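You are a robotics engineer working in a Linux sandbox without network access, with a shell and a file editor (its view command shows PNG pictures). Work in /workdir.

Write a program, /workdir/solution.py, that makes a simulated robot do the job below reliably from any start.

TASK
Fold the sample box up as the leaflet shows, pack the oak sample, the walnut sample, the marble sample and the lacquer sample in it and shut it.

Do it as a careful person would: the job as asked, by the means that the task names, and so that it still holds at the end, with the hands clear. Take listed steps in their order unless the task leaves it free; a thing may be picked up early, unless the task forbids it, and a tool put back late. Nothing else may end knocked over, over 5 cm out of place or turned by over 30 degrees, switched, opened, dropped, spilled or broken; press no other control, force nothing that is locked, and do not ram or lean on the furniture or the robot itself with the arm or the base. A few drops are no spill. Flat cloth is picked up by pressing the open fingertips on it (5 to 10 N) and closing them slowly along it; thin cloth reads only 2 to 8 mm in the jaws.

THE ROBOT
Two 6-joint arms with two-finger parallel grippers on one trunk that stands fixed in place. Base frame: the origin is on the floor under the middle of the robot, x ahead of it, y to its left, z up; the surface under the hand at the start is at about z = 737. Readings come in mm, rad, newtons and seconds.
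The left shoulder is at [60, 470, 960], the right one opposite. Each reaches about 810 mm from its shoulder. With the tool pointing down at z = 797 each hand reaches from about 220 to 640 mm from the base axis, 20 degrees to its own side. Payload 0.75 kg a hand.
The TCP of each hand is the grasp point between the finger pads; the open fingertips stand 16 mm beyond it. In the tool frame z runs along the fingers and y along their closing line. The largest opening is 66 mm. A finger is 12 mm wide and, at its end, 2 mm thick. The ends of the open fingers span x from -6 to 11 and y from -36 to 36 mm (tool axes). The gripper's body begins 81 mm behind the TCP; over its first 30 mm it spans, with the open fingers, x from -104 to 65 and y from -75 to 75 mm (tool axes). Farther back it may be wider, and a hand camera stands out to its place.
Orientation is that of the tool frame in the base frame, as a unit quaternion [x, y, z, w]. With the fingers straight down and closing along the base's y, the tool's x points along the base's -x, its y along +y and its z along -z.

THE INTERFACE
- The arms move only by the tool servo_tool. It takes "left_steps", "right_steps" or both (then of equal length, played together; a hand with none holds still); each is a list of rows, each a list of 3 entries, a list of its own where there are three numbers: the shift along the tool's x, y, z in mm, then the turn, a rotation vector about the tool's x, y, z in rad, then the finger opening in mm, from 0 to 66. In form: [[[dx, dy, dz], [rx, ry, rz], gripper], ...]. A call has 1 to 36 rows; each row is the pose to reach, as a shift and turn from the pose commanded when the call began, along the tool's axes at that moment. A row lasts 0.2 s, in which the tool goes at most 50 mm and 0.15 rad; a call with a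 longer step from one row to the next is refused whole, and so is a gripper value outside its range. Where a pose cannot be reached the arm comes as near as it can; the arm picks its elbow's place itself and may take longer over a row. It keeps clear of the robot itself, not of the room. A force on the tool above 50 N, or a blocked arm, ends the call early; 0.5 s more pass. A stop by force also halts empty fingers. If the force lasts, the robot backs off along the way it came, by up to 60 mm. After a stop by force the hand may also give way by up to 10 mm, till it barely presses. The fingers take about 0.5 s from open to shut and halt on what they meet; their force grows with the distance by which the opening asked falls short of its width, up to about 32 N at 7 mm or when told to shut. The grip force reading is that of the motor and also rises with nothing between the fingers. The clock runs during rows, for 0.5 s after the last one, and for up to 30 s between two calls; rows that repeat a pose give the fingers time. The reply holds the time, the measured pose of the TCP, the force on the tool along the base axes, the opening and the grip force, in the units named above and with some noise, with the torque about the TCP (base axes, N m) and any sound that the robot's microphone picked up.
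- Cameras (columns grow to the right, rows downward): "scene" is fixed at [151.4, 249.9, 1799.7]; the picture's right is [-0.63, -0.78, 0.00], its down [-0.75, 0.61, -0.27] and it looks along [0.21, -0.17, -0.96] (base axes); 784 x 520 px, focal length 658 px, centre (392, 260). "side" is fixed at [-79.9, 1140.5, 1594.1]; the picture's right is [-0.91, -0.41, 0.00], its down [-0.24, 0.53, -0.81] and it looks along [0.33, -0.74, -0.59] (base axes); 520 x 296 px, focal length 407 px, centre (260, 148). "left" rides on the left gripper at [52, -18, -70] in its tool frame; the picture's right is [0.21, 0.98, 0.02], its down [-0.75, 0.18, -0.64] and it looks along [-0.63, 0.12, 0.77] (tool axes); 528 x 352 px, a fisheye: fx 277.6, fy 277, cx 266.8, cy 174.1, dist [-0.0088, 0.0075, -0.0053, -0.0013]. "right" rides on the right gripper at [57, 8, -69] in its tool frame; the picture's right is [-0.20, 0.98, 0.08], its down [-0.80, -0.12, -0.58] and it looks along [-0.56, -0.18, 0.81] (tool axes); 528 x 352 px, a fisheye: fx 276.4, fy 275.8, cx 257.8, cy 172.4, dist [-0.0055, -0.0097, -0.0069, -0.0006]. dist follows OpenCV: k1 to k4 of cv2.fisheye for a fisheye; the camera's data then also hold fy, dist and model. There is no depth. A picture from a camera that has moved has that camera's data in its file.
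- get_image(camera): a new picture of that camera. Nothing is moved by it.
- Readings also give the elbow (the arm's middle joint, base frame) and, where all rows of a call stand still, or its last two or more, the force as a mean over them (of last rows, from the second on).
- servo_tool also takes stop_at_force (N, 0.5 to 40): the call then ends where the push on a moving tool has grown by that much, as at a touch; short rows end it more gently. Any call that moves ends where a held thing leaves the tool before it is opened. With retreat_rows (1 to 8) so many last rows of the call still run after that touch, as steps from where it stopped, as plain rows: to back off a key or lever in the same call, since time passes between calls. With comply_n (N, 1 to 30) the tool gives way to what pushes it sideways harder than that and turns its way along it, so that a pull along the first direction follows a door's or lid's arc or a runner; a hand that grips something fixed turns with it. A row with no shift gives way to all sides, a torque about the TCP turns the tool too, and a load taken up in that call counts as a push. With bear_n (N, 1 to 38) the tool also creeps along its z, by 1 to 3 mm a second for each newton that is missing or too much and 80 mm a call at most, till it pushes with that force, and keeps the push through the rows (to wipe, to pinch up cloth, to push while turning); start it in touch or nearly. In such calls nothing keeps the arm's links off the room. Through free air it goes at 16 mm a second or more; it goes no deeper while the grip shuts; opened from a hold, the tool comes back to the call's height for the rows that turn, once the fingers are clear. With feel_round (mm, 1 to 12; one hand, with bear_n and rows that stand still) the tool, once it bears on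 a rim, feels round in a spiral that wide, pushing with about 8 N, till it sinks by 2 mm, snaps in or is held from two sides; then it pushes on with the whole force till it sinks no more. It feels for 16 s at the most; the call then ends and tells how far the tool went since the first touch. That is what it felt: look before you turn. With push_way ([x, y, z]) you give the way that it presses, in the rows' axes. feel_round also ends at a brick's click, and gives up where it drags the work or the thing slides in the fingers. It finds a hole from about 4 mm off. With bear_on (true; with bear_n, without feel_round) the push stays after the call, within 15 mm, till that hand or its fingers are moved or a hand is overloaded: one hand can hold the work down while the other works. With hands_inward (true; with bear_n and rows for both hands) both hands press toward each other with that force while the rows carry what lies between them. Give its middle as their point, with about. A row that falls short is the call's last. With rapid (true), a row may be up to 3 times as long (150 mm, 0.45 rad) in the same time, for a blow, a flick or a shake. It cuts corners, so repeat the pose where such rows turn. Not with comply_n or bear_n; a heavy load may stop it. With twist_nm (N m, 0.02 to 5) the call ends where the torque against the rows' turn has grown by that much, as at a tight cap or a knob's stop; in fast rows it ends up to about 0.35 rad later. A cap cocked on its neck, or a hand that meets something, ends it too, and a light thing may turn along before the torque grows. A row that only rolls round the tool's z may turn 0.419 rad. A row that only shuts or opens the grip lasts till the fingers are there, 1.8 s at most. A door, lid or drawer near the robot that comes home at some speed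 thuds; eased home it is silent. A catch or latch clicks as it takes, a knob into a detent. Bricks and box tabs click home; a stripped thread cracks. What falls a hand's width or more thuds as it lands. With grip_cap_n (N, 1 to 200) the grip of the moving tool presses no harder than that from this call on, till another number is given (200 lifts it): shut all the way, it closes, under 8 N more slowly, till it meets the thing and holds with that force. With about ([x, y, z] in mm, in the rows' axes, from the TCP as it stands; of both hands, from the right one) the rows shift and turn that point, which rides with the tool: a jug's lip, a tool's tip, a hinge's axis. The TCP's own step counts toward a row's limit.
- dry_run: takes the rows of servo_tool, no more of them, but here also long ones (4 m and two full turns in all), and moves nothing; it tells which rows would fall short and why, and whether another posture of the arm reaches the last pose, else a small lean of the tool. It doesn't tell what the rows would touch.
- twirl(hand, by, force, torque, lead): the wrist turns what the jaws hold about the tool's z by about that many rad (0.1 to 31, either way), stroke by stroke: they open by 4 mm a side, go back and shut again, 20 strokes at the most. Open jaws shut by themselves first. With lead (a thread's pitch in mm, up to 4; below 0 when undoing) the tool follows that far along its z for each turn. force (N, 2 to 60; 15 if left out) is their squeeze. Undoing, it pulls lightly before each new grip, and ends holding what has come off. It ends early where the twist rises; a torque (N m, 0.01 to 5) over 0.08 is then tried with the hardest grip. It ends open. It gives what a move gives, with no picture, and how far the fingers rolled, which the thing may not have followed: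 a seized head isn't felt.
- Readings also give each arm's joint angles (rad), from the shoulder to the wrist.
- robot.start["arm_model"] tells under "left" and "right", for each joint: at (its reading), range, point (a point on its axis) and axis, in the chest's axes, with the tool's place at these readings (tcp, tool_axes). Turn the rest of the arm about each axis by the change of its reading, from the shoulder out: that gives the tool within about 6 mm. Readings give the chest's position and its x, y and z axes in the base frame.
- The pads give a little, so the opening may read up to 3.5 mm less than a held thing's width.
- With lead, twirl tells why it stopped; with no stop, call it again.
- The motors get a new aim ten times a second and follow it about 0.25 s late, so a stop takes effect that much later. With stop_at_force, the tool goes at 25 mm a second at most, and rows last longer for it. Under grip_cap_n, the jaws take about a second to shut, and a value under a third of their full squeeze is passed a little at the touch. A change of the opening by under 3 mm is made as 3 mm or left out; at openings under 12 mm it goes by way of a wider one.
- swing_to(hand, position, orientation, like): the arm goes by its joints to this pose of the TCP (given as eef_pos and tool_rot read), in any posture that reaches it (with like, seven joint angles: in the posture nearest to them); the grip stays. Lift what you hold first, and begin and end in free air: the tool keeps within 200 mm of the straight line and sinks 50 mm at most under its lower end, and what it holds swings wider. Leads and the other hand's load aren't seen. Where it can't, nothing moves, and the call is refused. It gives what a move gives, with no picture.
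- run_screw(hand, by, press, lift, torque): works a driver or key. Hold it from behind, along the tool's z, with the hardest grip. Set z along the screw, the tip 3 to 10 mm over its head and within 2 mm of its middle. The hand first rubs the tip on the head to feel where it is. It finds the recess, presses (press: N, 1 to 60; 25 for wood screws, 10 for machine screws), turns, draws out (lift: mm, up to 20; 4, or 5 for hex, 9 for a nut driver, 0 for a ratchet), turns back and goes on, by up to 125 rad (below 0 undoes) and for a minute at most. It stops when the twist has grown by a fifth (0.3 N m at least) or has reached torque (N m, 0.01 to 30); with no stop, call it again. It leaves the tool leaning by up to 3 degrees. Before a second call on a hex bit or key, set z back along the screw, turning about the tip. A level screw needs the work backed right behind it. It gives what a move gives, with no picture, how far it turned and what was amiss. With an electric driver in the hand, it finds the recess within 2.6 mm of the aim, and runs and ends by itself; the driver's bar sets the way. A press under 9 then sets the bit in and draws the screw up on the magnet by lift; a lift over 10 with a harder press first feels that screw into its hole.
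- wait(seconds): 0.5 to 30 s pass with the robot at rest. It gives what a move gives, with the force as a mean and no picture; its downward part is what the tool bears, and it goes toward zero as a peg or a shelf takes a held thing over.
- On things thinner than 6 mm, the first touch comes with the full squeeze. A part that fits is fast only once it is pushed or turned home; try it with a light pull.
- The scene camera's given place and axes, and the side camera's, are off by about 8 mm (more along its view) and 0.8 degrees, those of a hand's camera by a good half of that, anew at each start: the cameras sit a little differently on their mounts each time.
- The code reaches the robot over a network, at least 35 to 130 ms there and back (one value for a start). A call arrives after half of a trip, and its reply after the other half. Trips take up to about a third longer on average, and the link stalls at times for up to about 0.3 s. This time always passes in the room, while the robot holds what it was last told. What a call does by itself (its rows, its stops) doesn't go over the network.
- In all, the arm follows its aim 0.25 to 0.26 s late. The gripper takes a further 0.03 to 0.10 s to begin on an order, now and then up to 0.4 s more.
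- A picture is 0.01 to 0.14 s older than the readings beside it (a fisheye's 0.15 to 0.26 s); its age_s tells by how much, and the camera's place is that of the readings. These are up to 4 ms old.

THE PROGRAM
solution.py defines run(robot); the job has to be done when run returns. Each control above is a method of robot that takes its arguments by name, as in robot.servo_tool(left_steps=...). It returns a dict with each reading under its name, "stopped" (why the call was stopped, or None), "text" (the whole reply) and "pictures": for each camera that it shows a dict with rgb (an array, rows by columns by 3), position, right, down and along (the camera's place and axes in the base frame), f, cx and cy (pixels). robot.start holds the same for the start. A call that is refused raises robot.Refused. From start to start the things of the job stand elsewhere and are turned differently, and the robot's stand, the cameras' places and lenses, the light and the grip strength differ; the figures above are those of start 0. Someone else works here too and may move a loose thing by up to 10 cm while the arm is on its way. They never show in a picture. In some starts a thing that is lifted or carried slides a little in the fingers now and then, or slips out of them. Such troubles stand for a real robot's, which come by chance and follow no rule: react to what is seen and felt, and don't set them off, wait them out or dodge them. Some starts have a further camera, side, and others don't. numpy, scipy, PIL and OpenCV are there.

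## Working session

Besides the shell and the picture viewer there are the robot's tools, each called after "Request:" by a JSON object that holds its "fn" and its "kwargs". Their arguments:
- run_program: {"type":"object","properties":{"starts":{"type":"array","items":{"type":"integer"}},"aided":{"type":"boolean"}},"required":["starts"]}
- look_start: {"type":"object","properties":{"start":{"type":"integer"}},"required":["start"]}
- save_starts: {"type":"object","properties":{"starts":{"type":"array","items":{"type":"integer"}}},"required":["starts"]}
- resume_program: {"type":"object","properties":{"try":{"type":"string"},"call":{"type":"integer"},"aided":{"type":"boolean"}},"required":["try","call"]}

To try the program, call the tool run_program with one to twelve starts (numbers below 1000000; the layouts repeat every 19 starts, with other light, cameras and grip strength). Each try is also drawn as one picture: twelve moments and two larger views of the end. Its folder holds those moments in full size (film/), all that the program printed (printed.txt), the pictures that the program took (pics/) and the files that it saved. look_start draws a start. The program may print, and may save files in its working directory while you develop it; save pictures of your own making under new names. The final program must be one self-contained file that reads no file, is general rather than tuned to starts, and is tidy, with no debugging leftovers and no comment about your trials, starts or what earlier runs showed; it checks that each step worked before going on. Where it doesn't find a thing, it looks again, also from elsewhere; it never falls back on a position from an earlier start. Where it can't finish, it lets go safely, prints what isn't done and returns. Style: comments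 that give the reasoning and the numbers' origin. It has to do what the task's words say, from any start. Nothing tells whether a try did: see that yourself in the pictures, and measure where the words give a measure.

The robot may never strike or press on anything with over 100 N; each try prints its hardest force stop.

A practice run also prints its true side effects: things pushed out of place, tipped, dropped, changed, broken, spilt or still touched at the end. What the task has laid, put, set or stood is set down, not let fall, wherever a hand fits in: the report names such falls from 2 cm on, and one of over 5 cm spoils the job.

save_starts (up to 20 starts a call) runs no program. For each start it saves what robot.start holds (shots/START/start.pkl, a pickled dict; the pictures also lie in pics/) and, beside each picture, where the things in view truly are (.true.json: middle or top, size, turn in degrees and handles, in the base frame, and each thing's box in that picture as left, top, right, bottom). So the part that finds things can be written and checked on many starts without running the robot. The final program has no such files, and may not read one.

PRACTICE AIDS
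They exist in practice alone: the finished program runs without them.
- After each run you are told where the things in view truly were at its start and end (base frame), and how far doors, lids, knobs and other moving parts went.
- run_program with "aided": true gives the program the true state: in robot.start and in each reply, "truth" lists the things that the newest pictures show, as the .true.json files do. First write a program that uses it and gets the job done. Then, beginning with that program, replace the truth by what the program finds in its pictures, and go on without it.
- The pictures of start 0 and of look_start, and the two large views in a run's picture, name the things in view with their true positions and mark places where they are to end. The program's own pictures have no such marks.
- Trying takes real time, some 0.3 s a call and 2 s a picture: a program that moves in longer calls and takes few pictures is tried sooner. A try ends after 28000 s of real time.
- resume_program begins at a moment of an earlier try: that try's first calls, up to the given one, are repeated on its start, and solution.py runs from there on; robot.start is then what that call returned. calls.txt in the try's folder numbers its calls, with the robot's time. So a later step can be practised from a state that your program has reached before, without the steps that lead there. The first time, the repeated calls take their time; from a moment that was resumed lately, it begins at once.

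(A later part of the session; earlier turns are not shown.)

Request:
{"fn": "run_program", "kwargs": {"starts": [4000,4001,4002,4003,4004,4005,4006,4007,4008,4009], "aided": false}}

```text
start 4000: the program ran to its end; ended at 1838 s after 816 calls; force stops 0; side effects: none; picture: runs/139_start4000/film.png
truly, at the start (base frame, mm): sample box middle [321.0, 123.0, 738.0], turned 24.0 degrees; oak sample middle [632.0, -154.0, 745.0], turned 67.0 degrees; sample box inside top [321.0, 124.0, 740.0], turned 24.0 degrees; walnut sample middle [515.0, 144.0, 745.0], turned -55.0 degrees; marble sample middle [453.0, -104.0, 745.0], turned -92.0 degrees; lacquer sample middle [536.0, -8.0, 745.0], turned 119.0 degrees; sample box right side middle [427.0, 170.0, 738.0], turned to 0.0 degrees (shut 90.0, open 0.0); sample box right back ear middle [381.0, 271.0, 738.0], turned to 0.0 degrees (shut 90.0, open 0.0); sample box back wall middle [276.0, 224.0, 738.0], turned to -0.0 degrees (shut 90.0, open 0.0); sample box right front ear middle [473.0, 68.0, 738.0], turned to -0.0 degrees (shut 90.0, open 0.0); sample box inner wall middle [389.0, -28.0, 738.0], turned to 0.0 degrees (shut 90.0, open 0.0); sample box wall top middle [378.0, -3.0, 738.0], turned to -0.0 degrees (shut 90.0, open 0.0); sample box left front ear middle [262.0, -27.0, 738.0], turned to -0.0 degrees (shut 90.0, open 0.0); leaflet middle [585.0, 408.0, 869.0], turned -50.0 degrees; sample box right lid wing middle [327.0, 366.0, 738.0], turned to 0.0 degrees (shut 90.0, open 0.0); sample box front wall middle [367.0, 22.0, 738.0], turned to -0.0 degrees (shut 90.0, open 0.0)
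truly, at the end (base frame, mm): sample box middle [396.0, -36.0, 738.0], turned 1.0 degrees; oak sample middle [428.0, 11.0, 748.0], turned -179.0 degrees; sample box inside top [396.0, -34.0, 740.0], turned 1.0 degrees; walnut sample middle [362.0, 6.0, 748.0], turned 1.0 degrees; marble sample middle [430.0, -68.0, 748.0], turned 2.0 degrees; lacquer sample middle [364.0, -61.0, 748.0], turned -177.0 degrees; leaflet middle [592.0, 415.0, 869.0], turned -50.0 degrees; sample box left front ear middle [336.0, -121.0, 762.0], turned to 89.6 degrees (shut 90.0, open 0.0); sample box wall top middle [398.0, -120.0, 786.0], turned to 89.7 degrees (shut 90.0, open 0.0); sample box front wall middle [399.0, -123.0, 762.0], turned to 89.4 degrees (shut 90.0, open 0.0); sample box inner wall middle [398.0, -116.0, 763.0], turned to 89.5 degrees (shut 90.0, open 0.0); sample box lid flap middle [398.0, -111.0, 766.0], turned to 86.9 degrees (shut 90.0, open 0.0); sample box right front ear middle [461.0, -118.0, 762.0], turned to 89.6 degrees (shut 90.0, open 0.0); sample box left back ear middle [330.0, 46.0, 762.0], turned to 89.4 degrees (shut 90.0, open 0.0); sample box left side middle [305.0, -38.0, 762.0], turned to 89.5 degrees (shut 90.0, open 0.0); sample box left lid wing middle [310.0, -34.0, 767.0], turned to 93.0 degrees (shut 90.0, open 0.0)
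truly, parts that move: sample box right side turns from 90 (shut) to 0 (open) degrees: 0 at the start, 0 to 135.2 on the way, 89.6 at the end; sample box right back ear turns from 90 (shut) to 0 (open) degrees: 0 at the start, -1.8 to 157.8 on the way, 89.4 at the end; sample box back wall turns from 90 (shut) to 0 (open) degrees: -0 at the start, -0.6 to 90.6 on the way, 87.4 at the end; sample box right front ear turns from 90 (shut) to 0 (open) degrees: -0 at the start, -1.8 to 146.4 on the way, 89.6 at the end; sample box inner wall turns from 90 (shut) to 0 (open) degrees: 0 at the start, -1 to 109.9 on the way, 89.5 at the end; sample box wall top turns from 90 (shut) to 0 (open) degrees: -0 at the start, -0 to 94.1 on the way, 89.7 at the end; sample box left front ear turns from 90 (shut) to 0 (open) degrees: -0 at the start, -1.5 to 146.1 on the way, 89.6 at the end; sample box right lid wing turns from 90 (shut) to 0 (open) degrees: 0 at the start, -0.2 to 154.7 on the way, 92.1 at the end

start 4001: the program ran to its end; ended at 1766 s after 770 calls; force stops 0; side effects: none; picture: runs/139_start4001/film.png
truly, at the start (base frame, mm): sample box middle [403.0, 100.0, 733.0], turned 20.0 degrees; oak sample middle [577.0, -249.0, 740.0], turned 61.0 degrees; sample box inside top [402.0, 101.0, 735.0], turned 20.0 degrees; walnut sample middle [507.0, -172.0, 740.0], turned -176.0 degrees; marble sample middle [467.0, -295.0, 740.0], turned 35.0 degrees; lacquer sample middle [331.0, -172.0, 740.0], turned -84.0 degrees; sample box left side middle [294.0, 61.0, 733.0], turned to 0.0 degrees (shut 90.0, open 0.0); sample box back wall middle [366.0, 204.0, 733.0], turned to -0.0 degrees (shut 90.0, open 0.0); sample box left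 back ear middle [257.0, 165.0, 733.0], turned to 0.0 degrees (shut 90.0, open 0.0); sample box front wall middle [440.0, -4.0, 733.0], turned to -0.0 degrees (shut 90.0, open 0.0); sample box left front ear middle [332.0, -45.0, 733.0], turned to -0.0 degrees (shut 90.0, open 0.0); sample box wall top middle [449.0, -30.0, 733.0], turned to -0.0 degrees (shut 90.0, open 0.0); sample box right side middle [512.0, 139.0, 733.0], turned to 0.0 degrees (shut 90.0, open 0.0); sample box inner wall middle [458.0, -56.0, 733.0], turned to -0.0 degrees (shut 90.0, open 0.0); sample box right back ear middle [474.0, 242.0, 733.0], turned to 0.0 degrees (shut 90.0, open 0.0); sample box right front ear middle [549.0, 33.0, 733.0], turned to -0.0 degrees (shut 90.0, open 0.0)
truly, at the end (base frame, mm): sample box middle [396.0, -37.0, 733.0], turned 1.0 degrees; oak sample middle [427.0, 5.0, 743.0], turned -178.0 degrees; sample box inside top [395.0, -35.0, 735.0], turned 1.0 degrees; walnut sample middle [362.0, 7.0, 743.0], turned -178.0 degrees; marble sample middle [362.0, -64.0, 743.0], turned -179.0 degrees; lacquer sample middle [429.0, -65.0, 743.0], turned 1.0 degrees; sample box left front ear middle [334.0, -121.0, 757.0], turned to 89.6 degrees (shut 90.0, open 0.0); sample box wall top middle [397.0, -120.0, 781.0], turned to 89.5 degrees (shut 90.0, open 0.0); sample box front wall middle [397.0, -123.0, 757.0], turned to 89.4 degrees (shut 90.0, open 0.0); sample box inner wall middle [397.0, -116.0, 758.0], turned to 89.6 degrees (shut 90.0, open 0.0); sample box lid flap middle [396.0, -112.0, 759.0], turned to 86.3 degrees (shut 90.0, open 0.0); sample box left back ear middle [330.0, 46.0, 757.0], turned to 89.4 degrees (shut 90.0, open 0.0); sample box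 back wall middle [394.0, 51.0, 757.0], turned to 87.4 degrees (shut 90.0, open 0.0); sample box left side middle [304.0, -38.0, 757.0], turned to 89.6 degrees (shut 90.0, open 0.0); sample box left lid wing middle [309.0, -34.0, 761.0], turned to 92.3 degrees (shut 90.0, open 0.0); sample box lid middle [395.0, -30.0, 780.0], turned to 93.4 degrees (shut 90.0, open 0.0)
truly, parts that move: sample box left side turns from 90 (shut) to 0 (open) degrees: 0 at the start, 0 to 135.3 on the way, 89.6 at the end; sample box back wall turns from 90 (shut) to 0 (open) degrees: -0 at the start, -1.4 to 90.6 on the way, 87.4 at the end; sample box left back ear turns from 90 (shut) to 0 (open) degrees: 0 at the start, -1.9 to 155.2 on the way, 89.4 at the end; sample box front wall turns from 90 (shut) to 0 (open) degrees: -0 at the start, -0.1 to 93.5 on the way, 89.4 at the end; sample box left front ear turns from 90 (shut) to 0 (open) degrees: -0 at the start, -1.9 to 142.1 on the way, 89.6 at the end; sample box wall top turns from 90 (shut) to 0 (open) degrees: -0 at the start, -0 to 93.9 on the way, 89.5 at the end; sample box right side turns from 90 (shut) to 0 (open) degrees: 0 at the start, 0 to 136.5 on the way, 89.6 at the end; sample box inner wall turns from 90 (shut) to 0 (open) degrees: -0 at the start, -0.3 to 123.2 on the way, 89.6 at the end

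start 4002: the program ran to its end; ended at 2141 s after 972 calls; force stops 0; side effects: none; picture: runs/139_start4002/film.png
truly, at the start (base frame, mm): sample box middle [275.0, 244.0, 739.0], turned 43.0 degrees; oak sample middle [517.0, 18.0, 746.0], turned -51.0 degrees; sample box inside top [274.0, 245.0, 740.0], turned 43.0 degrees; walnut sample middle [426.0, 23.0, 746.0], turned -90.0 degrees; marble sample middle [566.0, 128.0, 746.0], turned -27.0 degrees; lacquer sample middle [546.0, 226.0, 746.0], turned -101.0 degrees; sample box left front ear middle [268.0, 82.0, 739.0], turned to -0.0 degrees (shut 90.0, open 0.0); sample box inner wall middle [388.0, 123.0, 739.0], turned to 0.0 degrees (shut 90.0, open 0.0); sample box right side middle [360.0, 323.0, 739.0], turned to 0.0 degrees (shut 90.0, open 0.0); sample box wall top middle [370.0, 143.0, 739.0], turned to -0.0 degrees (shut 90.0, open 0.0); sample box front wall middle [351.0, 163.0, 739.0], turned to -0.0 degrees (shut 90.0, open 0.0); sample box right back ear middle [284.0, 403.0, 739.0], turned to 0.0 degrees (shut 90.0, open 0.0); sample box right front ear middle [437.0, 241.0, 739.0], turned to -0.0 degrees (shut 90.0, open 0.0); sample box back wall middle [200.0, 324.0, 739.0], turned to -0.0 degrees (shut 90.0, open 0.0); leaflet middle [486.0, 574.0, 870.0], turned -42.0 degrees; sample box left side middle [191.0, 164.0, 739.0], turned to 0.0 degrees (shut 90.0, open 0.0)
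truly, at the end (base frame, mm): sample box middle [418.0, 16.0, 739.0], turned 15.0 degrees; oak sample middle [441.0, 70.0, 749.0], turned 14.0 degrees; sample box inside top [417.0, 17.0, 740.0], turned 15.0 degrees; walnut sample middle [376.0, 45.0, 749.0], turned 16.0 degrees; marble sample middle [392.0, -16.0, 749.0], turned 13.0 degrees; lacquer sample middle [459.0, -6.0, 749.0], turned -165.0 degrees; leaflet middle [486.0, 574.0, 870.0], turned -42.0 degrees; sample box back wall middle [394.0, 100.0, 763.0], turned to 87.4 degrees (shut 90.0, open 0.0); sample box left back ear middle [334.0, 80.0, 762.0], turned to 89.5 degrees (shut 90.0, open 0.0); sample box left front ear middle [380.0, -81.0, 762.0], turned to 89.6 degrees (shut 90.0, open 0.0); sample box right back ear middle [458.0, 113.0, 763.0], turned to 89.4 degrees (shut 90.0, open 0.0); sample box wall top middle [440.0, -65.0, 787.0], turned to 88.1 degrees (shut 90.0, open 0.0); sample box front wall middle [440.0, -68.0, 763.0], turned to 89.4 degrees (shut 90.0, open 0.0); sample box inner wall middle [439.0, -61.0, 764.0], turned to 91.0 degrees (shut 90.0, open 0.0); sample box lid flap middle [437.0, -57.0, 767.0], turned to 86.8 degrees (shut 90.0, open 0.0); sample box lid middle [416.0, 23.0, 787.0], turned to 92.8 degrees (shut 90.0, open 0.0)
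truly, parts that move: sample box left front ear turns from 90 (shut) to 0 (open) degrees: -0 at the start, -2.8 to 145.9 on the way, 89.6 at the end; sample box inner wall turns from 90 (shut) to 0 (open) degrees: 0 at the start, -0.6 to 124.5 on the way, 91 at the end; sample box right side turns from 90 (shut) to 0 (open) degrees: 0 at the start, 0 to 134 on the way, 89.6 at the end; sample box wall top turns from 90 (shut) to 0 (open) degrees: -0 at the start, -0.1 to 94 on the way, 88.1 at the end; sample box front wall turns from 90 (shut) to 0 (open) degrees: -0 at the start, -0.1 to 91.6 on the way, 89.4 at the end; sample box right back ear turns from 90 (shut) to 0 (open) degrees: 0 at the start, 0 to 158 on the way, 89.4 at the end; sample box right front ear turns from 90 (shut) to 0 (open) degrees: -0 at the start, -2.1 to 155 on the way, 89.6 at the end; sample box back wall turns from 90 (shut) to 0 (open) degrees: -0 at the start, -2.3 to 90.6 on the way, 87.4 at the end

start 4003: the program ran to its end; ended at 2366 s after 1004 calls; force stops 0; side effects: none; picture: runs/139_start4003/film.png
truly, at the start (base frame, mm): sample box middle [481.0, 33.0, 735.0], turned 7.0 degrees; oak sample middle [460.0, -227.0, 742.0], turned -83.0 degrees; sample box inside top [480.0, 34.0, 736.0], turned 7.0 degrees; walnut sample middle [374.0, -199.0, 742.0], turned 96.0 degrees; marble sample middle [605.0, -163.0, 742.0], turned -25.0 degrees; lacquer sample middle [304.0, -123.0, 742.0], turned -31.0 degrees; sample box left back ear middle [353.0, 128.0, 735.0], turned to 0.0 degrees (shut 90.0, open 0.0); sample box left side middle [366.0, 19.0, 735.0], turned to 0.0 degrees (shut 90.0, open 0.0); sample box back wall middle [467.0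, 143.0, 735.0], turned to -0.0 degrees (shut 90.0, open 0.0); sample box left lid wing middle [350.0, 238.0, 735.0], turned to 0.0 degrees (shut 90.0, open 0.0); sample box left front ear middle [379.0, -93.0, 735.0], turned to 0.0 degrees (shut 90.0, open 0.0); sample box lid middle [455.0, 247.0, 735.0], turned to 0.0 degrees (shut 90.0, open 0.0); sample box inner wall middle [500.0, -131.0, 735.0], turned to 0.0 degrees (shut 90.0, open 0.0); sample box wall top middle [497.0, -105.0, 735.0], turned to 0.0 degrees (shut 90.0, open 0.0); sample box front wall middle [494.0, -77.0, 735.0], turned to -0.0 degrees (shut 90.0, open 0.0); sample box right back ear middle [582.0, 156.0, 735.0], turned to 0.0 degrees (shut 90.0, open 0.0)
truly, at the end (base frame, mm): sample box middle [405.0, -30.0, 735.0], turned -6.0 degrees; oak sample middle [445.0, 13.0, 745.0], turned -5.0 degrees; sample box inside top [406.0, -28.0, 736.0], turned -6.0 degrees; walnut sample middle [377.0, 17.0, 745.0], turned -6.0 degrees; marble sample middle [372.0, -49.0, 745.0], turned -6.0 degrees; lacquer sample middle [437.0, -59.0, 745.0], turned -6.0 degrees; sample box wall top middle [396.0, -113.0, 783.0], turned to 93.1 degrees (shut 90.0, open 0.0); sample box left front ear middle [334.0, -106.0, 759.0], turned to 89.6 degrees (shut 90.0, open 0.0); sample box front wall middle [396.0, -116.0, 759.0], turned to 89.4 degrees (shut 90.0, open 0.0); sample box inner wall middle [397.0, -109.0, 759.0], turned to 86.0 degrees (shut 90.0, open 0.0); sample box lid flap middle [397.0, -104.0, 763.0], turned to 86.9 degrees (shut 90.0, open 0.0); sample box right front ear middle [458.0, -119.0, 759.0], turned to 89.6 degrees (shut 90.0, open 0.0); sample box left back ear middle [350.0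, 60.0, 759.0], turned to 89.4 degrees (shut 90.0, open 0.0); sample box back wall middle [415.0, 58.0, 759.0], turned to 87.3 degrees (shut 90.0, open 0.0); sample box left side middle [314.0, -20.0, 759.0], turned to 89.6 degrees (shut 90.0, open 0.0); sample box left lid wing middle [319.0, -16.0, 764.0], turned to 88.6 degrees (shut 90.0, open 0.0)
truly, parts that move: sample box left back ear turns from 90 (shut) to 0 (open) degrees: 0 at the start, 0 to 155.6 on the way, 89.4 at the end; sample box left side turns from 90 (shut) to 0 (open) degrees: 0 at the start, 0 to 126.2 on the way, 89.6 at the end; sample box back wall turns from 90 (shut) to 0 (open) degrees: -0 at the start, -0.1 to 90.6 on the way, 87.3 at the end; sample box left lid wing turns from 90 (shut) to 0 (open) degrees: 0 at the start, 0 to 149 on the way, 88.6 at the end; sample box left front ear turns from 90 (shut) to 0 (open) degrees: 0 at the start, -0.9 to 146.5 on the way, 89.6 at the end; sample box lid turns from 90 (shut) to 0 (open) degrees: 0 at the start, -5.2 to 92.7 on the way, 92.7 at the end; sample box inner wall turns from 90 (shut) to 0 (open) degrees: 0 at the start, -1 to 108.2 on the way, 86 at the end; sample box wall top turns from 90 (shut) to 0 (open) degrees: 0 at the start, 0 to 98.7 on the way, 93.1 at the end

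start 4004: the program ran to its end; ended at 1691 s after 720 calls; force stops 0; side effects: none; picture: runs/139_start4004/film.png
truly, at the start (base frame, mm): sample box middle [399.0, 244.0, 738.0], turned 7.0 degrees; oak sample middle [419.0, -22.0, 746.0], turned 65.0 degrees; sample box inside top [399.0, 246.0, 740.0], turned 7.0 degrees; walnut sample middle [294.0, -173.0, 746.0], turned -64.0 degrees; marble sample middle [284.0, -68.0, 746.0], turned 9.0 degrees; lacquer sample middle [429.0, -147.0, 746.0], turned 75.0 degrees; sample box right side middle [514.0, 259.0, 738.0], turned to 0.0 degrees (shut 90.0, open 0.0); sample box back wall middle [385.0, 354.0, 738.0], turned to -0.0 degrees (shut 90.0, open 0.0); sample box right back ear middle [500.0, 368.0, 738.0], turned to 0.0 degrees (shut 90.0, open 0.0); sample box inner wall middle [420.0, 80.0, 738.0], turned to 0.0 degrees (shut 90.0, open 0.0); sample box front wall middle [413.0, 134.0, 738.0], turned to -0.0 degrees (shut 90.0, open 0.0); sample box right front ear middle [528.0, 147.0, 738.0], turned to -0.0 degrees (shut 90.0, open 0.0); sample box wall top middle [417.0, 107.0, 738.0], turned to -0.0 degrees (shut 90.0, open 0.0); sample box left front ear middle [299.0, 118.0, 738.0], turned to -0.0 degrees (shut 90.0, open 0.0); sample box left side middle [285.0, 229.0, 738.0], turned to 0.0 degrees (shut 90.0, open 0.0); leaflet middle [695.0, 407.0, 869.0], turned -88.0 degrees
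truly, at the end (base frame, mm): sample box middle [399.0, -22.0, 738.0], turned 0.0 degrees; oak sample middle [436.0, 21.0, 749.0], turned 180.0 degrees; sample box inside top [399.0, -20.0, 740.0], turned 0.0 degrees; walnut sample middle [370.0, 19.0, 749.0], turned -1.0 degrees; marble sample middle [367.0, -50.0, 749.0], turned 2.0 degrees; lacquer sample middle [436.0, -51.0, 749.0], turned 180.0 degrees; sample box left front ear middle [337.0, -105.0, 762.0], turned to 89.6 degrees (shut 90.0, open 0.0); sample box wall top middle [400.0, -105.0, 786.0], turned to 89.8 degrees (shut 90.0, open 0.0); sample box front wall middle [400.0, -109.0, 762.0], turned to 89.4 degrees (shut 90.0, open 0.0); sample box inner wall middle [400.0, -102.0, 763.0], turned to 89.4 degrees (shut 90.0, open 0.0); sample box lid flap middle [400.0, -97.0, 766.0], turned to 86.8 degrees (shut 90.0, open 0.0); sample box left back ear middle [334.0, 61.0, 762.0], turned to 89.4 degrees (shut 90.0, open 0.0); sample box right front ear middle [462.0, -105.0, 762.0], turned to 89.6 degrees (shut 90.0, open 0.0); sample box back wall middle [399.0, 66.0, 762.0], turned to 87.4 degrees (shut 90.0, open 0.0); sample box left side middle [308.0, -22.0, 762.0], turned to 89.6 degrees (shut 90.0, open 0.0); sample box left lid wing middle [313.0, -18.0, 767.0], turned to 92.1 degrees (shut 90.0, open 0.0)
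truly, parts that move: sample box right side turns from 90 (shut) to 0 (open) degrees: 0 at the start, 0 to 132.2 on the way, 89.6 at the end; sample box back wall turns from 90 (shut) to 0 (open) degrees: -0 at the start, -2.8 to 90.6 on the way, 87.4 at the end; sample box right back ear turns from 90 (shut) to 0 (open) degrees: 0 at the start, 0 to 157.1 on the way, 89.4 at the end; sample box inner wall turns from 90 (shut) to 0 (open) degrees: 0 at the start, -0.2 to 124.1 on the way, 89.4 at the end; sample box front wall turns from 90 (shut) to 0 (open) degrees: -0 at the start, -0.1 to 90.6 on the way, 89.4 at the end; sample box right front ear turns from 90 (shut) to 0 (open) degrees: -0 at the start, -0.1 to 144.2 on the way, 89.6 at the end; sample box wall top turns from 90 (shut) to 0 (open) degrees: -0 at the start, -0.1 to 94 on the way, 89.8 at the end; sample box left front ear turns from 90 (shut) to 0 (open) degrees: -0 at the start, -4.3 to 144.4 on the way, 89.6 at the end

start 4005: the program ran to its end; ended at 1572 s after 809 calls; force stops 0; side effects: none; picture: runs/139_start4005/film.png
truly, at the start (base frame, mm): sample box middle [472.0, 234.0, 736.0], turned 2.0 degrees; oak sample middle [567.0, -74.0, 744.0], turned 161.0 degrees; sample box inside top [472.0, 236.0, 737.0], turned 2.0 degrees; walnut sample middle [350.0, -78.0, 744.0], turned -57.0 degrees; marble sample middle [543.0, -199.0, 744.0], turned 155.0 degrees; lacquer sample middle [465.0, -111.0, 744.0], turned -110.0 degrees; sample box left front ear middle [362.0, 117.0, 736.0], turned to -0.0 degrees (shut 90.0, open 0.0); sample box left side middle [357.0, 229.0, 736.0], turned to 0.0 degrees (shut 90.0, open 0.0); sample box front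 wall middle [477.0, 123.0, 736.0], turned to -0.0 degrees (shut 90.0, open 0.0); sample box wall top middle [478.0, 96.0, 736.0], turned to -0.0 degrees (shut 90.0, open 0.0); sample box inner wall middle [479.0, 69.0, 736.0], turned to 0.0 degrees (shut 90.0, open 0.0); sample box left back ear middle [352.0, 339.0, 736.0], turned to 0.0 degrees (shut 90.0, open 0.0); sample box right front ear middle [592.0, 126.0, 736.0], turned to -0.0 degrees (shut 90.0, open 0.0); sample box back wall middle [468.0, 345.0, 736.0], turned to -0.0 degrees (shut 90.0, open 0.0); sample box right side middle [588.0, 239.0, 736.0], turned to 0.0 degrees (shut 90.0, open 0.0); sample box right back ear middle [583.0, 349.0, 736.0], turned to 0.0 degrees (shut 90.0, open 0.0)
truly, at the end (base frame, mm): sample box middle [417.0, 68.0, 736.0], turned -1.0 degrees; oak sample middle [594.0, -308.0, 744.0], turned 107.0 degrees; sample box inside top [417.0, 70.0, 738.0], turned -1.0 degrees; walnut sample middle [263.0, -260.0, 744.0], turned -45.0 degrees; marble sample middle [549.0, -221.0, 744.0], turned 118.0 degrees; lacquer sample middle [489.0, -300.0, 744.0], turned -67.0 degrees; sample box left lid wing middle [314.0, 289.0, 736.0], turned to 0.0 degrees (shut 90.0, open 0.0); sample box lid flap middle [421.0, 385.0, 736.0], turned to 0.0 degrees (shut 90.0, open 0.0); sample box lid middle [420.0, 284.0, 736.0], turned to 0.0 degrees (shut 90.0, open 0.0); sample box left back ear middle [303.0, 179.0, 736.0], turned to 0.2 degrees (shut 90.0, open 0.0); sample box back wall middle [418.0, 179.0, 736.0], turned to -0.0 degrees (shut 90.0, open 0.0); sample box right lid wing middle [525.0, 286.0, 736.0], turned to 0.0 degrees (shut 90.0, open 0.0); sample box inner wall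 middle [416.0, -97.0, 736.0], turned to -0.0 degrees (shut 90.0, open 0.0); sample box left side middle [302.0, 69.0, 736.0], turned to 0.0 degrees (shut 90.0, open 0.0); sample box right back ear middle [534.0, 177.0, 736.0], turned to 0.0 degrees (shut 90.0, open 0.0); sample box wall top middle [416.0, -70.0, 736.0], turned to 0.0 degrees (shut 90.0, open 0.0)
truly, parts that move: sample box left front ear turns from 90 (shut) to 0 (open) degrees: -0 at the start, -0 to 0.1 on the way, 0.1 at the end; sample box left side turns from 90 (shut) to 0 (open) degrees: 0 at the start, 0 to 5.1 on the way, 0 at the end; sample box front wall turns from 90 (shut) to 0 (open) degrees: -0 at the start, -0 to 0.1 on the way, 0.1 at the end; sample box wall top turns from 90 (shut) to 0 (open) degrees: -0 at the start, -0 to -0 on the way, 0 at the end; sample box inner wall turns from 90 (shut) to 0 (open) degrees: 0 at the start, 0 to 0 on the way, -0 at the end; sample box left back ear turns from 90 (shut) to 0 (open) degrees: 0 at the start, 0 to 0.2 on the way, 0.2 at the end; sample box right front ear turns from 90 (shut) to 0 (open) degrees: -0 at the start, -0 to -0 on the way, 0 at the end; sample box back wall turns from 90 (shut) to 0 (open) degrees: -0 at the start, -0 to 0.2 on the way, -0 at the end
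Could not fold the left side: the left side did not come up.
Not done: fold the left side; fold the right side; fold the right back ear; fold the left back ear; calibrate the hands again; fold the right front ear; fold the left front ear; fold and lock the front wall; raise the back wall; fold the right wing; fold the left wing; fold the flap; pack the oak sample; pack the walnut sample; pack the marble sample; pack the lacquer sample; shut the box

start 4006: the program ran to its end; ended at 1836 s after 810 calls; force stops 0; side effects: none; picture: runs/139_start4006/film.png
truly, at the start (base frame, mm): sample box middle [477.0, 244.0, 733.0], turned -3.0 degrees; oak sample middle [411.0, -27.0, 740.0], turned -142.0 degrees; sample box inside top [477.0, 245.0, 734.0], turned -3.0 degrees; walnut sample middle [282.0, -92.0, 740.0], turned 72.0 degrees; marble sample middle [298.0, 6.0, 740.0], turned -16.0 degrees; lacquer sample middle [535.0, -5.0, 740.0], turned 61.0 degrees; sample box left front ear middle [356.0, 137.0, 733.0], turned to -0.0 degrees (shut 90.0, open 0.0); sample box left side middle [361.0, 249.0, 733.0], turned to 0.0 degrees (shut 90.0, open 0.0); sample box inner wall middle [469.0, 79.0, 733.0], turned to 0.0 degrees (shut 90.0, open 0.0); sample box wall top middle [471.0, 106.0, 733.0], turned to -0.0 degrees (shut 90.0, open 0.0); sample box front wall middle [472.0, 133.0, 733.0], turned to -0.0 degrees (shut 90.0, open 0.0); sample box left back ear middle [367.0, 359.0, 733.0], turned to 0.0 degrees (shut 90.0, open 0.0); sample box back wall middle [482.0, 354.0, 733.0], turned to -0.0 degrees (shut 90.0, open 0.0); sample box right front ear middle [587.0, 126.0, 733.0], turned to -0.0 degrees (shut 90.0, open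 0.0); sample box right side middle [592.0, 239.0, 733.0], turned to 0.0 degrees (shut 90.0, open 0.0); sample box left lid wing middle [381.0, 468.0, 733.0], turned to 0.0 degrees (shut 90.0, open 0.0)
truly, at the end (base frame, mm): sample box middle [398.0, -33.0, 733.0], turned -1.0 degrees; oak sample middle [433.0, 7.0, 743.0], turned 179.0 degrees; sample box inside top [398.0, -32.0, 734.0], turned -1.0 degrees; walnut sample middle [367.0, 7.0, 743.0], turned 179.0 degrees; marble sample middle [370.0, -58.0, 743.0], turned 0.0 degrees; lacquer sample middle [434.0, -59.0, 743.0], turned -1.0 degrees; sample box wall top middle [397.0, -117.0, 781.0], turned to 89.4 degrees (shut 90.0, open 0.0); sample box left front ear middle [334.0, -116.0, 757.0], turned to 89.6 degrees (shut 90.0, open 0.0); sample box front wall middle [397.0, -120.0, 757.0], turned to 89.4 degrees (shut 90.0, open 0.0); sample box inner wall middle [397.0, -113.0, 757.0], turned to 89.7 degrees (shut 90.0, open 0.0); sample box lid flap middle [397.0, -109.0, 761.0], turned to 86.9 degrees (shut 90.0, open 0.0); sample box right front ear middle [459.0, -118.0, 757.0], turned to 89.6 degrees (shut 90.0, open 0.0); sample box left back ear middle [335.0, 51.0, 757.0], turned to 89.4 degrees (shut 90.0, open 0.0); sample box left side middle [306.0, -32.0, 757.0], turned to 89.6 degrees (shut 90.0, open 0.0); sample box left lid wing middle [312.0, -28.0, 762.0], turned to 92.2 degrees (shut 90.0, open 0.0); sample box back wall middle [399.0, 54.0, 757.0], turned to 87.4 degrees (shut 90.0, open 0.0)
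truly, parts that move: sample box left front ear turns from 90 (shut) to 0 (open) degrees: -0 at the start, -5.2 to 144.2 on the way, 89.6 at the end; sample box left side turns from 90 (shut) to 0 (open) degrees: 0 at the start, 0 to 137 on the way, 89.6 at the end; sample box inner wall turns from 90 (shut) to 0 (open) degrees: 0 at the start, -0.2 to 123.6 on the way, 89.7 at the end; sample box wall top turns from 90 (shut) to 0 (open) degrees: -0 at the start, -0 to 93.9 on the way, 89.4 at the end; sample box front wall turns from 90 (shut) to 0 (open) degrees: -0 at the start, -0.1 to 90.6 on the way, 89.4 at the end; sample box left back ear turns from 90 (shut) to 0 (open) degrees: 0 at the start, -5.1 to 156.5 on the way, 89.4 at the end; sample box back wall turns from 90 (shut) to 0 (open) degrees: -0 at the start, -2.7 to 90.6 on the way, 87.4 at the end; sample box right front ear turns from 90 (shut) to 0 (open) degrees: -0 at the start, -0 to 147.7 on the way, 89.6 at the end

start 4007: the program ran to its end; ended at 1922 s after 833 calls; force stops 0; side effects: none; picture: runs/139_start4007/film.png
truly, at the start (base frame, mm): sample box middle [377.0, 114.0, 732.0], turned 15.0 degrees; oak sample middle [571.0, -119.0, 740.0], turned 102.0 degrees; sample box inside top [377.0, 116.0, 734.0], turned 15.0 degrees; walnut sample middle [369.0, -152.0, 740.0], turned 68.0 degrees; marble sample middle [468.0, -107.0, 740.0], turned -100.0 degrees; lacquer sample middle [302.0, -263.0, 740.0], turned -154.0 degrees; sample box left side middle [266.0, 84.0, 732.0], turned to 0.0 degrees (shut 90.0, open 0.0); sample box left front ear middle [295.0, -24.0, 732.0], turned to -0.0 degrees (shut 90.0, open 0.0); sample box left back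 ear middle [237.0, 191.0, 732.0], turned to 0.0 degrees (shut 90.0, open 0.0); sample box front wall middle [406.0, 7.0, 732.0], turned to -0.0 degrees (shut 90.0, open 0.0); sample box back wall middle [349.0, 221.0, 732.0], turned to -0.0 degrees (shut 90.0, open 0.0); sample box inner wall middle [420.0, -45.0, 732.0], turned to 0.0 degrees (shut 90.0, open 0.0); sample box wall top middle [413.0, -19.0, 732.0], turned to -0.0 degrees (shut 90.0, open 0.0); sample box right side middle [489.0, 144.0, 732.0], turned to 0.0 degrees (shut 90.0, open 0.0); sample box left lid wing middle [218.0, 299.0, 732.0], turned to 0.0 degrees (shut 90.0, open 0.0); sample box lid middle [321.0, 323.0, 732.0], turned to 0.0 degrees (shut 90.0, open 0.0)
truly, at the end (base frame, mm): sample box middle [407.0, -19.0, 732.0], turned 1.0 degrees; oak sample middle [439.0, 19.0, 743.0], turned -178.0 degrees; sample box inside top [407.0, -17.0, 734.0], turned 1.0 degrees; walnut sample middle [371.0, 21.0, 743.0], turned -179.0 degrees; marble sample middle [374.0, -51.0, 743.0], turned 3.0 degrees; lacquer sample middle [441.0, -48.0, 743.0], turned -179.0 degrees; sample box left front ear middle [346.0, -103.0, 757.0], turned to 89.6 degrees (shut 90.0, open 0.0); sample box wall top middle [409.0, -102.0, 780.0], turned to 89.0 degrees (shut 90.0, open 0.0); sample box front wall middle [409.0, -105.0, 756.0], turned to 89.4 degrees (shut 90.0, open 0.0); sample box inner wall middle [409.0, -98.0, 757.0], turned to 90.2 degrees (shut 90.0, open 0.0); sample box lid flap middle [408.0, -94.0, 760.0], turned to 86.7 degrees (shut 90.0, open 0.0); sample box left back ear middle [341.0, 64.0, 756.0], turned to 89.4 degrees (shut 90.0, open 0.0); sample box right front ear middle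 [471.0, -101.0, 757.0], turned to 89.6 degrees (shut 90.0, open 0.0); sample box back wall middle [406.0, 69.0, 756.0], turned to 87.4 degrees (shut 90.0, open 0.0); sample box left side middle [315.0, -20.0, 756.0], turned to 89.6 degrees (shut 90.0, open 0.0); sample box left lid wing middle [321.0, -16.0, 761.0], turned to 93.2 degrees (shut 90.0, open 0.0)
truly, parts that move: sample box left side turns from 90 (shut) to 0 (open) degrees: 0 at the start, 0 to 136.1 on the way, 89.6 at the end; sample box left front ear turns from 90 (shut) to 0 (open) degrees: -0 at the start, -3.4 to 145.1 on the way, 89.6 at the end; sample box left back ear turns from 90 (shut) to 0 (open) degrees: 0 at the start, -3.3 to 156.2 on the way, 89.4 at the end; sample box front wall turns from 90 (shut) to 0 (open) degrees: -0 at the start, -0.1 to 93.5 on the way, 89.4 at the end; sample box back wall turns from 90 (shut) to 0 (open) degrees: -0 at the start, -1.6 to 90.6 on the way, 87.4 at the end; sample box inner wall turns from 90 (shut) to 0 (open) degrees: 0 at the start, -0.3 to 123.2 on the way, 90.2 at the end; sample box wall top turns from 90 (shut) to 0 (open) degrees: -0 at the start, -0 to 93.7 on the way, 89 at the end; sample box right side turns from 90 (shut) to 0 (open) degrees: 0 at the start, 0 to 135 on the way, 89.6 at the end

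start 4008: the program ran to its end; ended at 1764 s after 760 calls; force stops 0; side effects: none; picture: runs/139_start4008/film.png
truly, at the start (base frame, mm): sample box middle [333.0, 52.0, 734.0], turned -7.0 degrees; oak sample middle [384.0, -182.0, 743.0], turned -89.0 degrees; sample box inside top [333.0, 54.0, 736.0], turned -7.0 degrees; walnut sample middle [506.0, -234.0, 743.0], turned 175.0 degrees; marble sample middle [266.0, -312.0, 743.0], turned -133.0 degrees; lacquer sample middle [491.0, -394.0, 743.0], turned -43.0 degrees; sample box left side middle [218.0, 66.0, 734.0], turned to 0.0 degrees (shut 90.0, open 0.0); sample box front wall middle [320.0, -58.0, 734.0], turned to -0.0 degrees (shut 90.0, open 0.0); sample box left front ear middle [205.0, -46.0, 734.0], turned to -0.0 degrees (shut 90.0, open 0.0); sample box wall top middle [317.0, -85.0, 734.0], turned to -0.0 degrees (shut 90.0, open 0.0); sample box back wall middle [346.0, 162.0, 734.0], turned to -0.0 degrees (shut 90.0, open 0.0); sample box left back ear middle [231.0, 175.0, 734.0], turned to 0.0 degrees (shut 90.0, open 0.0); sample box inner wall middle [314.0, -112.0, 734.0], turned to 0.0 degrees (shut 90.0, open 0.0); sample box right side middle [448.0, 39.0, 734.0], turned to 0.0 degrees (shut 90.0, open 0.0); sample box right front ear middle [435.0, -73.0, 734.0], turned to -0.0 degrees (shut 90.0, open 0.0); sample box right back ear middle [461.0, 148.0, 734.0], turned to 0.0 degrees (shut 90.0, open 0.0)
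truly, at the end (base frame, mm): sample box middle [403.0, -32.0, 734.0], turned -2.0 degrees; oak sample middle [439.0, 5.0, 746.0], turned -1.0 degrees; sample box inside top [403.0, -30.0, 736.0], turned -2.0 degrees; walnut sample middle [371.0, 8.0, 746.0], turned 177.0 degrees; marble sample middle [437.0, -65.0, 746.0], turned 178.0 degrees; lacquer sample middle [372.0, -62.0, 746.0], turned -1.0 degrees; sample box wall top middle [401.0, -115.0, 783.0], turned to 90.5 degrees (shut 90.0, open 0.0); sample box left front ear middle [338.0, -113.0, 759.0], turned to 89.6 degrees (shut 90.0, open 0.0); sample box front wall middle [401.0, -118.0, 759.0], turned to 89.4 degrees (shut 90.0, open 0.0); sample box inner wall middle [401.0, -111.0, 759.0], turned to 88.7 degrees (shut 90.0, open 0.0); sample box lid flap middle [401.0, -107.0, 761.0], turned to 86.3 degrees (shut 90.0, open 0.0); sample box right front ear middle [463.0, -117.0, 759.0], turned to 89.6 degrees (shut 90.0, open 0.0); sample box left back ear middle [341.0, 54.0, 759.0], turned to 89.4 degrees (shut 90.0, open 0.0); sample box back wall middle [406.0, 56.0, 759.0], turned to 87.4 degrees (shut 90.0, open 0.0); sample box left side middle [311.0, -29.0, 759.0], turned to 89.6 degrees (shut 90.0, open 0.0); sample box left lid wing middle [317.0, -25.0, 763.0], turned to 93.0 degrees (shut 90.0, open 0.0)
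truly, parts that move: sample box left side turns from 90 (shut) to 0 (open) degrees: 0 at the start, 0 to 135.5 on the way, 89.6 at the end; sample box front wall turns from 90 (shut) to 0 (open) degrees: -0 at the start, -0.1 to 93.7 on the way, 89.4 at the end; sample box left front ear turns from 90 (shut) to 0 (open) degrees: -0 at the start, -2.2 to 143.2 on the way, 89.6 at the end; sample box wall top turns from 90 (shut) to 0 (open) degrees: -0 at the start, -0 to 93.9 on the way, 90.5 at the end; sample box back wall turns from 90 (shut) to 0 (open) degrees: -0 at the start, -1.6 to 90.6 on the way, 87.4 at the end; sample box left back ear turns from 90 (shut) to 0 (open) degrees: 0 at the start, -2.2 to 154.5 on the way, 89.4 at the end; sample box inner wall turns from 90 (shut) to 0 (open) degrees: 0 at the start, -0.3 to 111.8 on the way, 88.7 at the end; sample box right side turns from 90 (shut) to 0 (open) degrees: 0 at the start, 0 to 135.5 on the way, 89.6 at the end

start 4009: the program ran to its end; ended at 1448 s after 712 calls; force stops 0; side effects: none; picture: runs/139_start4009/film.png
truly, at the start (base frame, mm): sample box middle [489.0, 228.0, 738.0], turned 12.0 degrees; oak sample middle [308.0, -141.0, 746.0], turned -9.0 degrees; sample box inside top [489.0, 229.0, 740.0], turned 12.0 degrees; walnut sample middle [508.0, -53.0, 746.0], turned 55.0 degrees; marble sample middle [348.0, -17.0, 746.0], turned -122.0 degrees; lacquer sample middle [447.0, -187.0, 746.0], turned -153.0 degrees; sample box left side middle [376.0, 203.0, 738.0], turned to 0.0 degrees (shut 90.0, open 0.0); sample box left front ear middle [400.0, 93.0, 738.0], turned to -0.0 degrees (shut 90.0, open 0.0); sample box left back ear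 middle [353.0, 311.0, 738.0], turned to 0.0 degrees (shut 90.0, open 0.0); sample box front wall middle [512.0, 119.0, 738.0], turned to -0.0 degrees (shut 90.0, open 0.0); sample box back wall middle [466.0, 336.0, 738.0], turned to -0.0 degrees (shut 90.0, open 0.0); sample box wall top middle [518.0, 93.0, 738.0], turned to -0.0 degrees (shut 90.0, open 0.0); sample box inner wall middle [523.0, 66.0, 738.0], turned to 0.0 degrees (shut 90.0, open 0.0); sample box left lid wing middle [340.0, 420.0, 738.0], turned to 0.0 degrees (shut 90.0, open 0.0); sample box right side middle [602.0, 252.0, 738.0], turned to 0.0 degrees (shut 90.0, open 0.0); sample box lid middle [443.0, 439.0, 738.0], turned to 0.0 degrees (shut 90.0, open 0.0)
truly, at the end (base frame, mm): sample box middle [423.0, 62.0, 738.0], turned 1.0 degrees; oak sample middle [555.0, -219.0, 746.0], turned -64.0 degrees; sample box inside top [423.0, 64.0, 740.0], turned 1.0 degrees; walnut sample middle [595.0, -301.0, 746.0], turned 107.0 degrees; marble sample middle [597.0, -128.0, 746.0], turned -58.0 degrees; lacquer sample middle [484.0, -270.0, 746.0], turned -66.0 degrees; sample box left lid wing middle [316.0, 281.0, 738.0], turned to 0.0 degrees (shut 90.0, open 0.0); sample box lid flap middle [420.0, 379.0, 738.0], turned to 0.0 degrees (shut 90.0, open 0.0); sample box lid middle [421.0, 279.0, 738.0], turned to -0.0 degrees (shut 90.0, open 0.0); sample box left back ear middle [307.0, 171.0, 738.0], turned to 0.0 degrees (shut 90.0, open 0.0); sample box back wall middle [422.0, 173.0, 738.0], turned to 0.0 degrees (shut 90.0, open 0.0); sample box right lid wing middle [527.0, 283.0, 738.0], turned to 0.0 degrees (shut 90.0, open 0.0); sample box inner wall middle [425.0, -103.0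, 739.0], turned to -0.0 degrees (shut 90.0, open 0.0); sample box left side middle [308.0, 61.0, 738.0], turned to 0.0 degrees (shut 90.0, open 0.0); sample box right back ear middle [538.0, 174.0, 738.0], turned to 0.0 degrees (shut 90.0, open 0.0); sample box left front ear middle [309.0, -51.0, 738.0], turned to 0.0 degrees (shut 90.0, open 0.0)
truly, parts that move: sample box left side turns from 90 (shut) to 0 (open) degrees: 0 at the start, 0 to 6.3 on the way, 0 at the end; sample box left front ear turns from 90 (shut) to 0 (open) degrees: -0 at the start, -0 to -0 on the way, 0 at the end; sample box left back ear turns from 90 (shut) to 0 (open) degrees: 0 at the start, 0 to 0 on the way, 0 at the end; sample box front wall turns from 90 (shut) to 0 (open) degrees: -0 at the start, -0 to 0.1 on the way, 0.1 at the end; sample box back wall turns from 90 (shut) to 0 (open) degrees: -0 at the start, -0 to -0 on the way, 0 at the end; sample box wall top turns from 90 (shut) to 0 (open) degrees: -0 at the start, -0 to -0 on the way, -0 at the end; sample box inner wall turns from 90 (shut) to 0 (open) degrees: 0 at the start, 0 to 0 on the way, -0 at the end; sample box left lid wing turns from 90 (shut) to 0 (open) degrees: 0 at the start, 0 to 0 on the way, 0 at the end
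Could not fold the left side: the left side did not come up.
Not done: fold the left side; fold the right side; fold the right back ear; fold the left back ear; calibrate the hands again; fold the right front ear; fold the left front ear; fold and lock the front wall; raise the back wall; fold the right wing; fold the left wing; fold the flap; pack the oak sample; pack the walnut sample; pack the marble sample; pack the lacquer sample; shut the box
```

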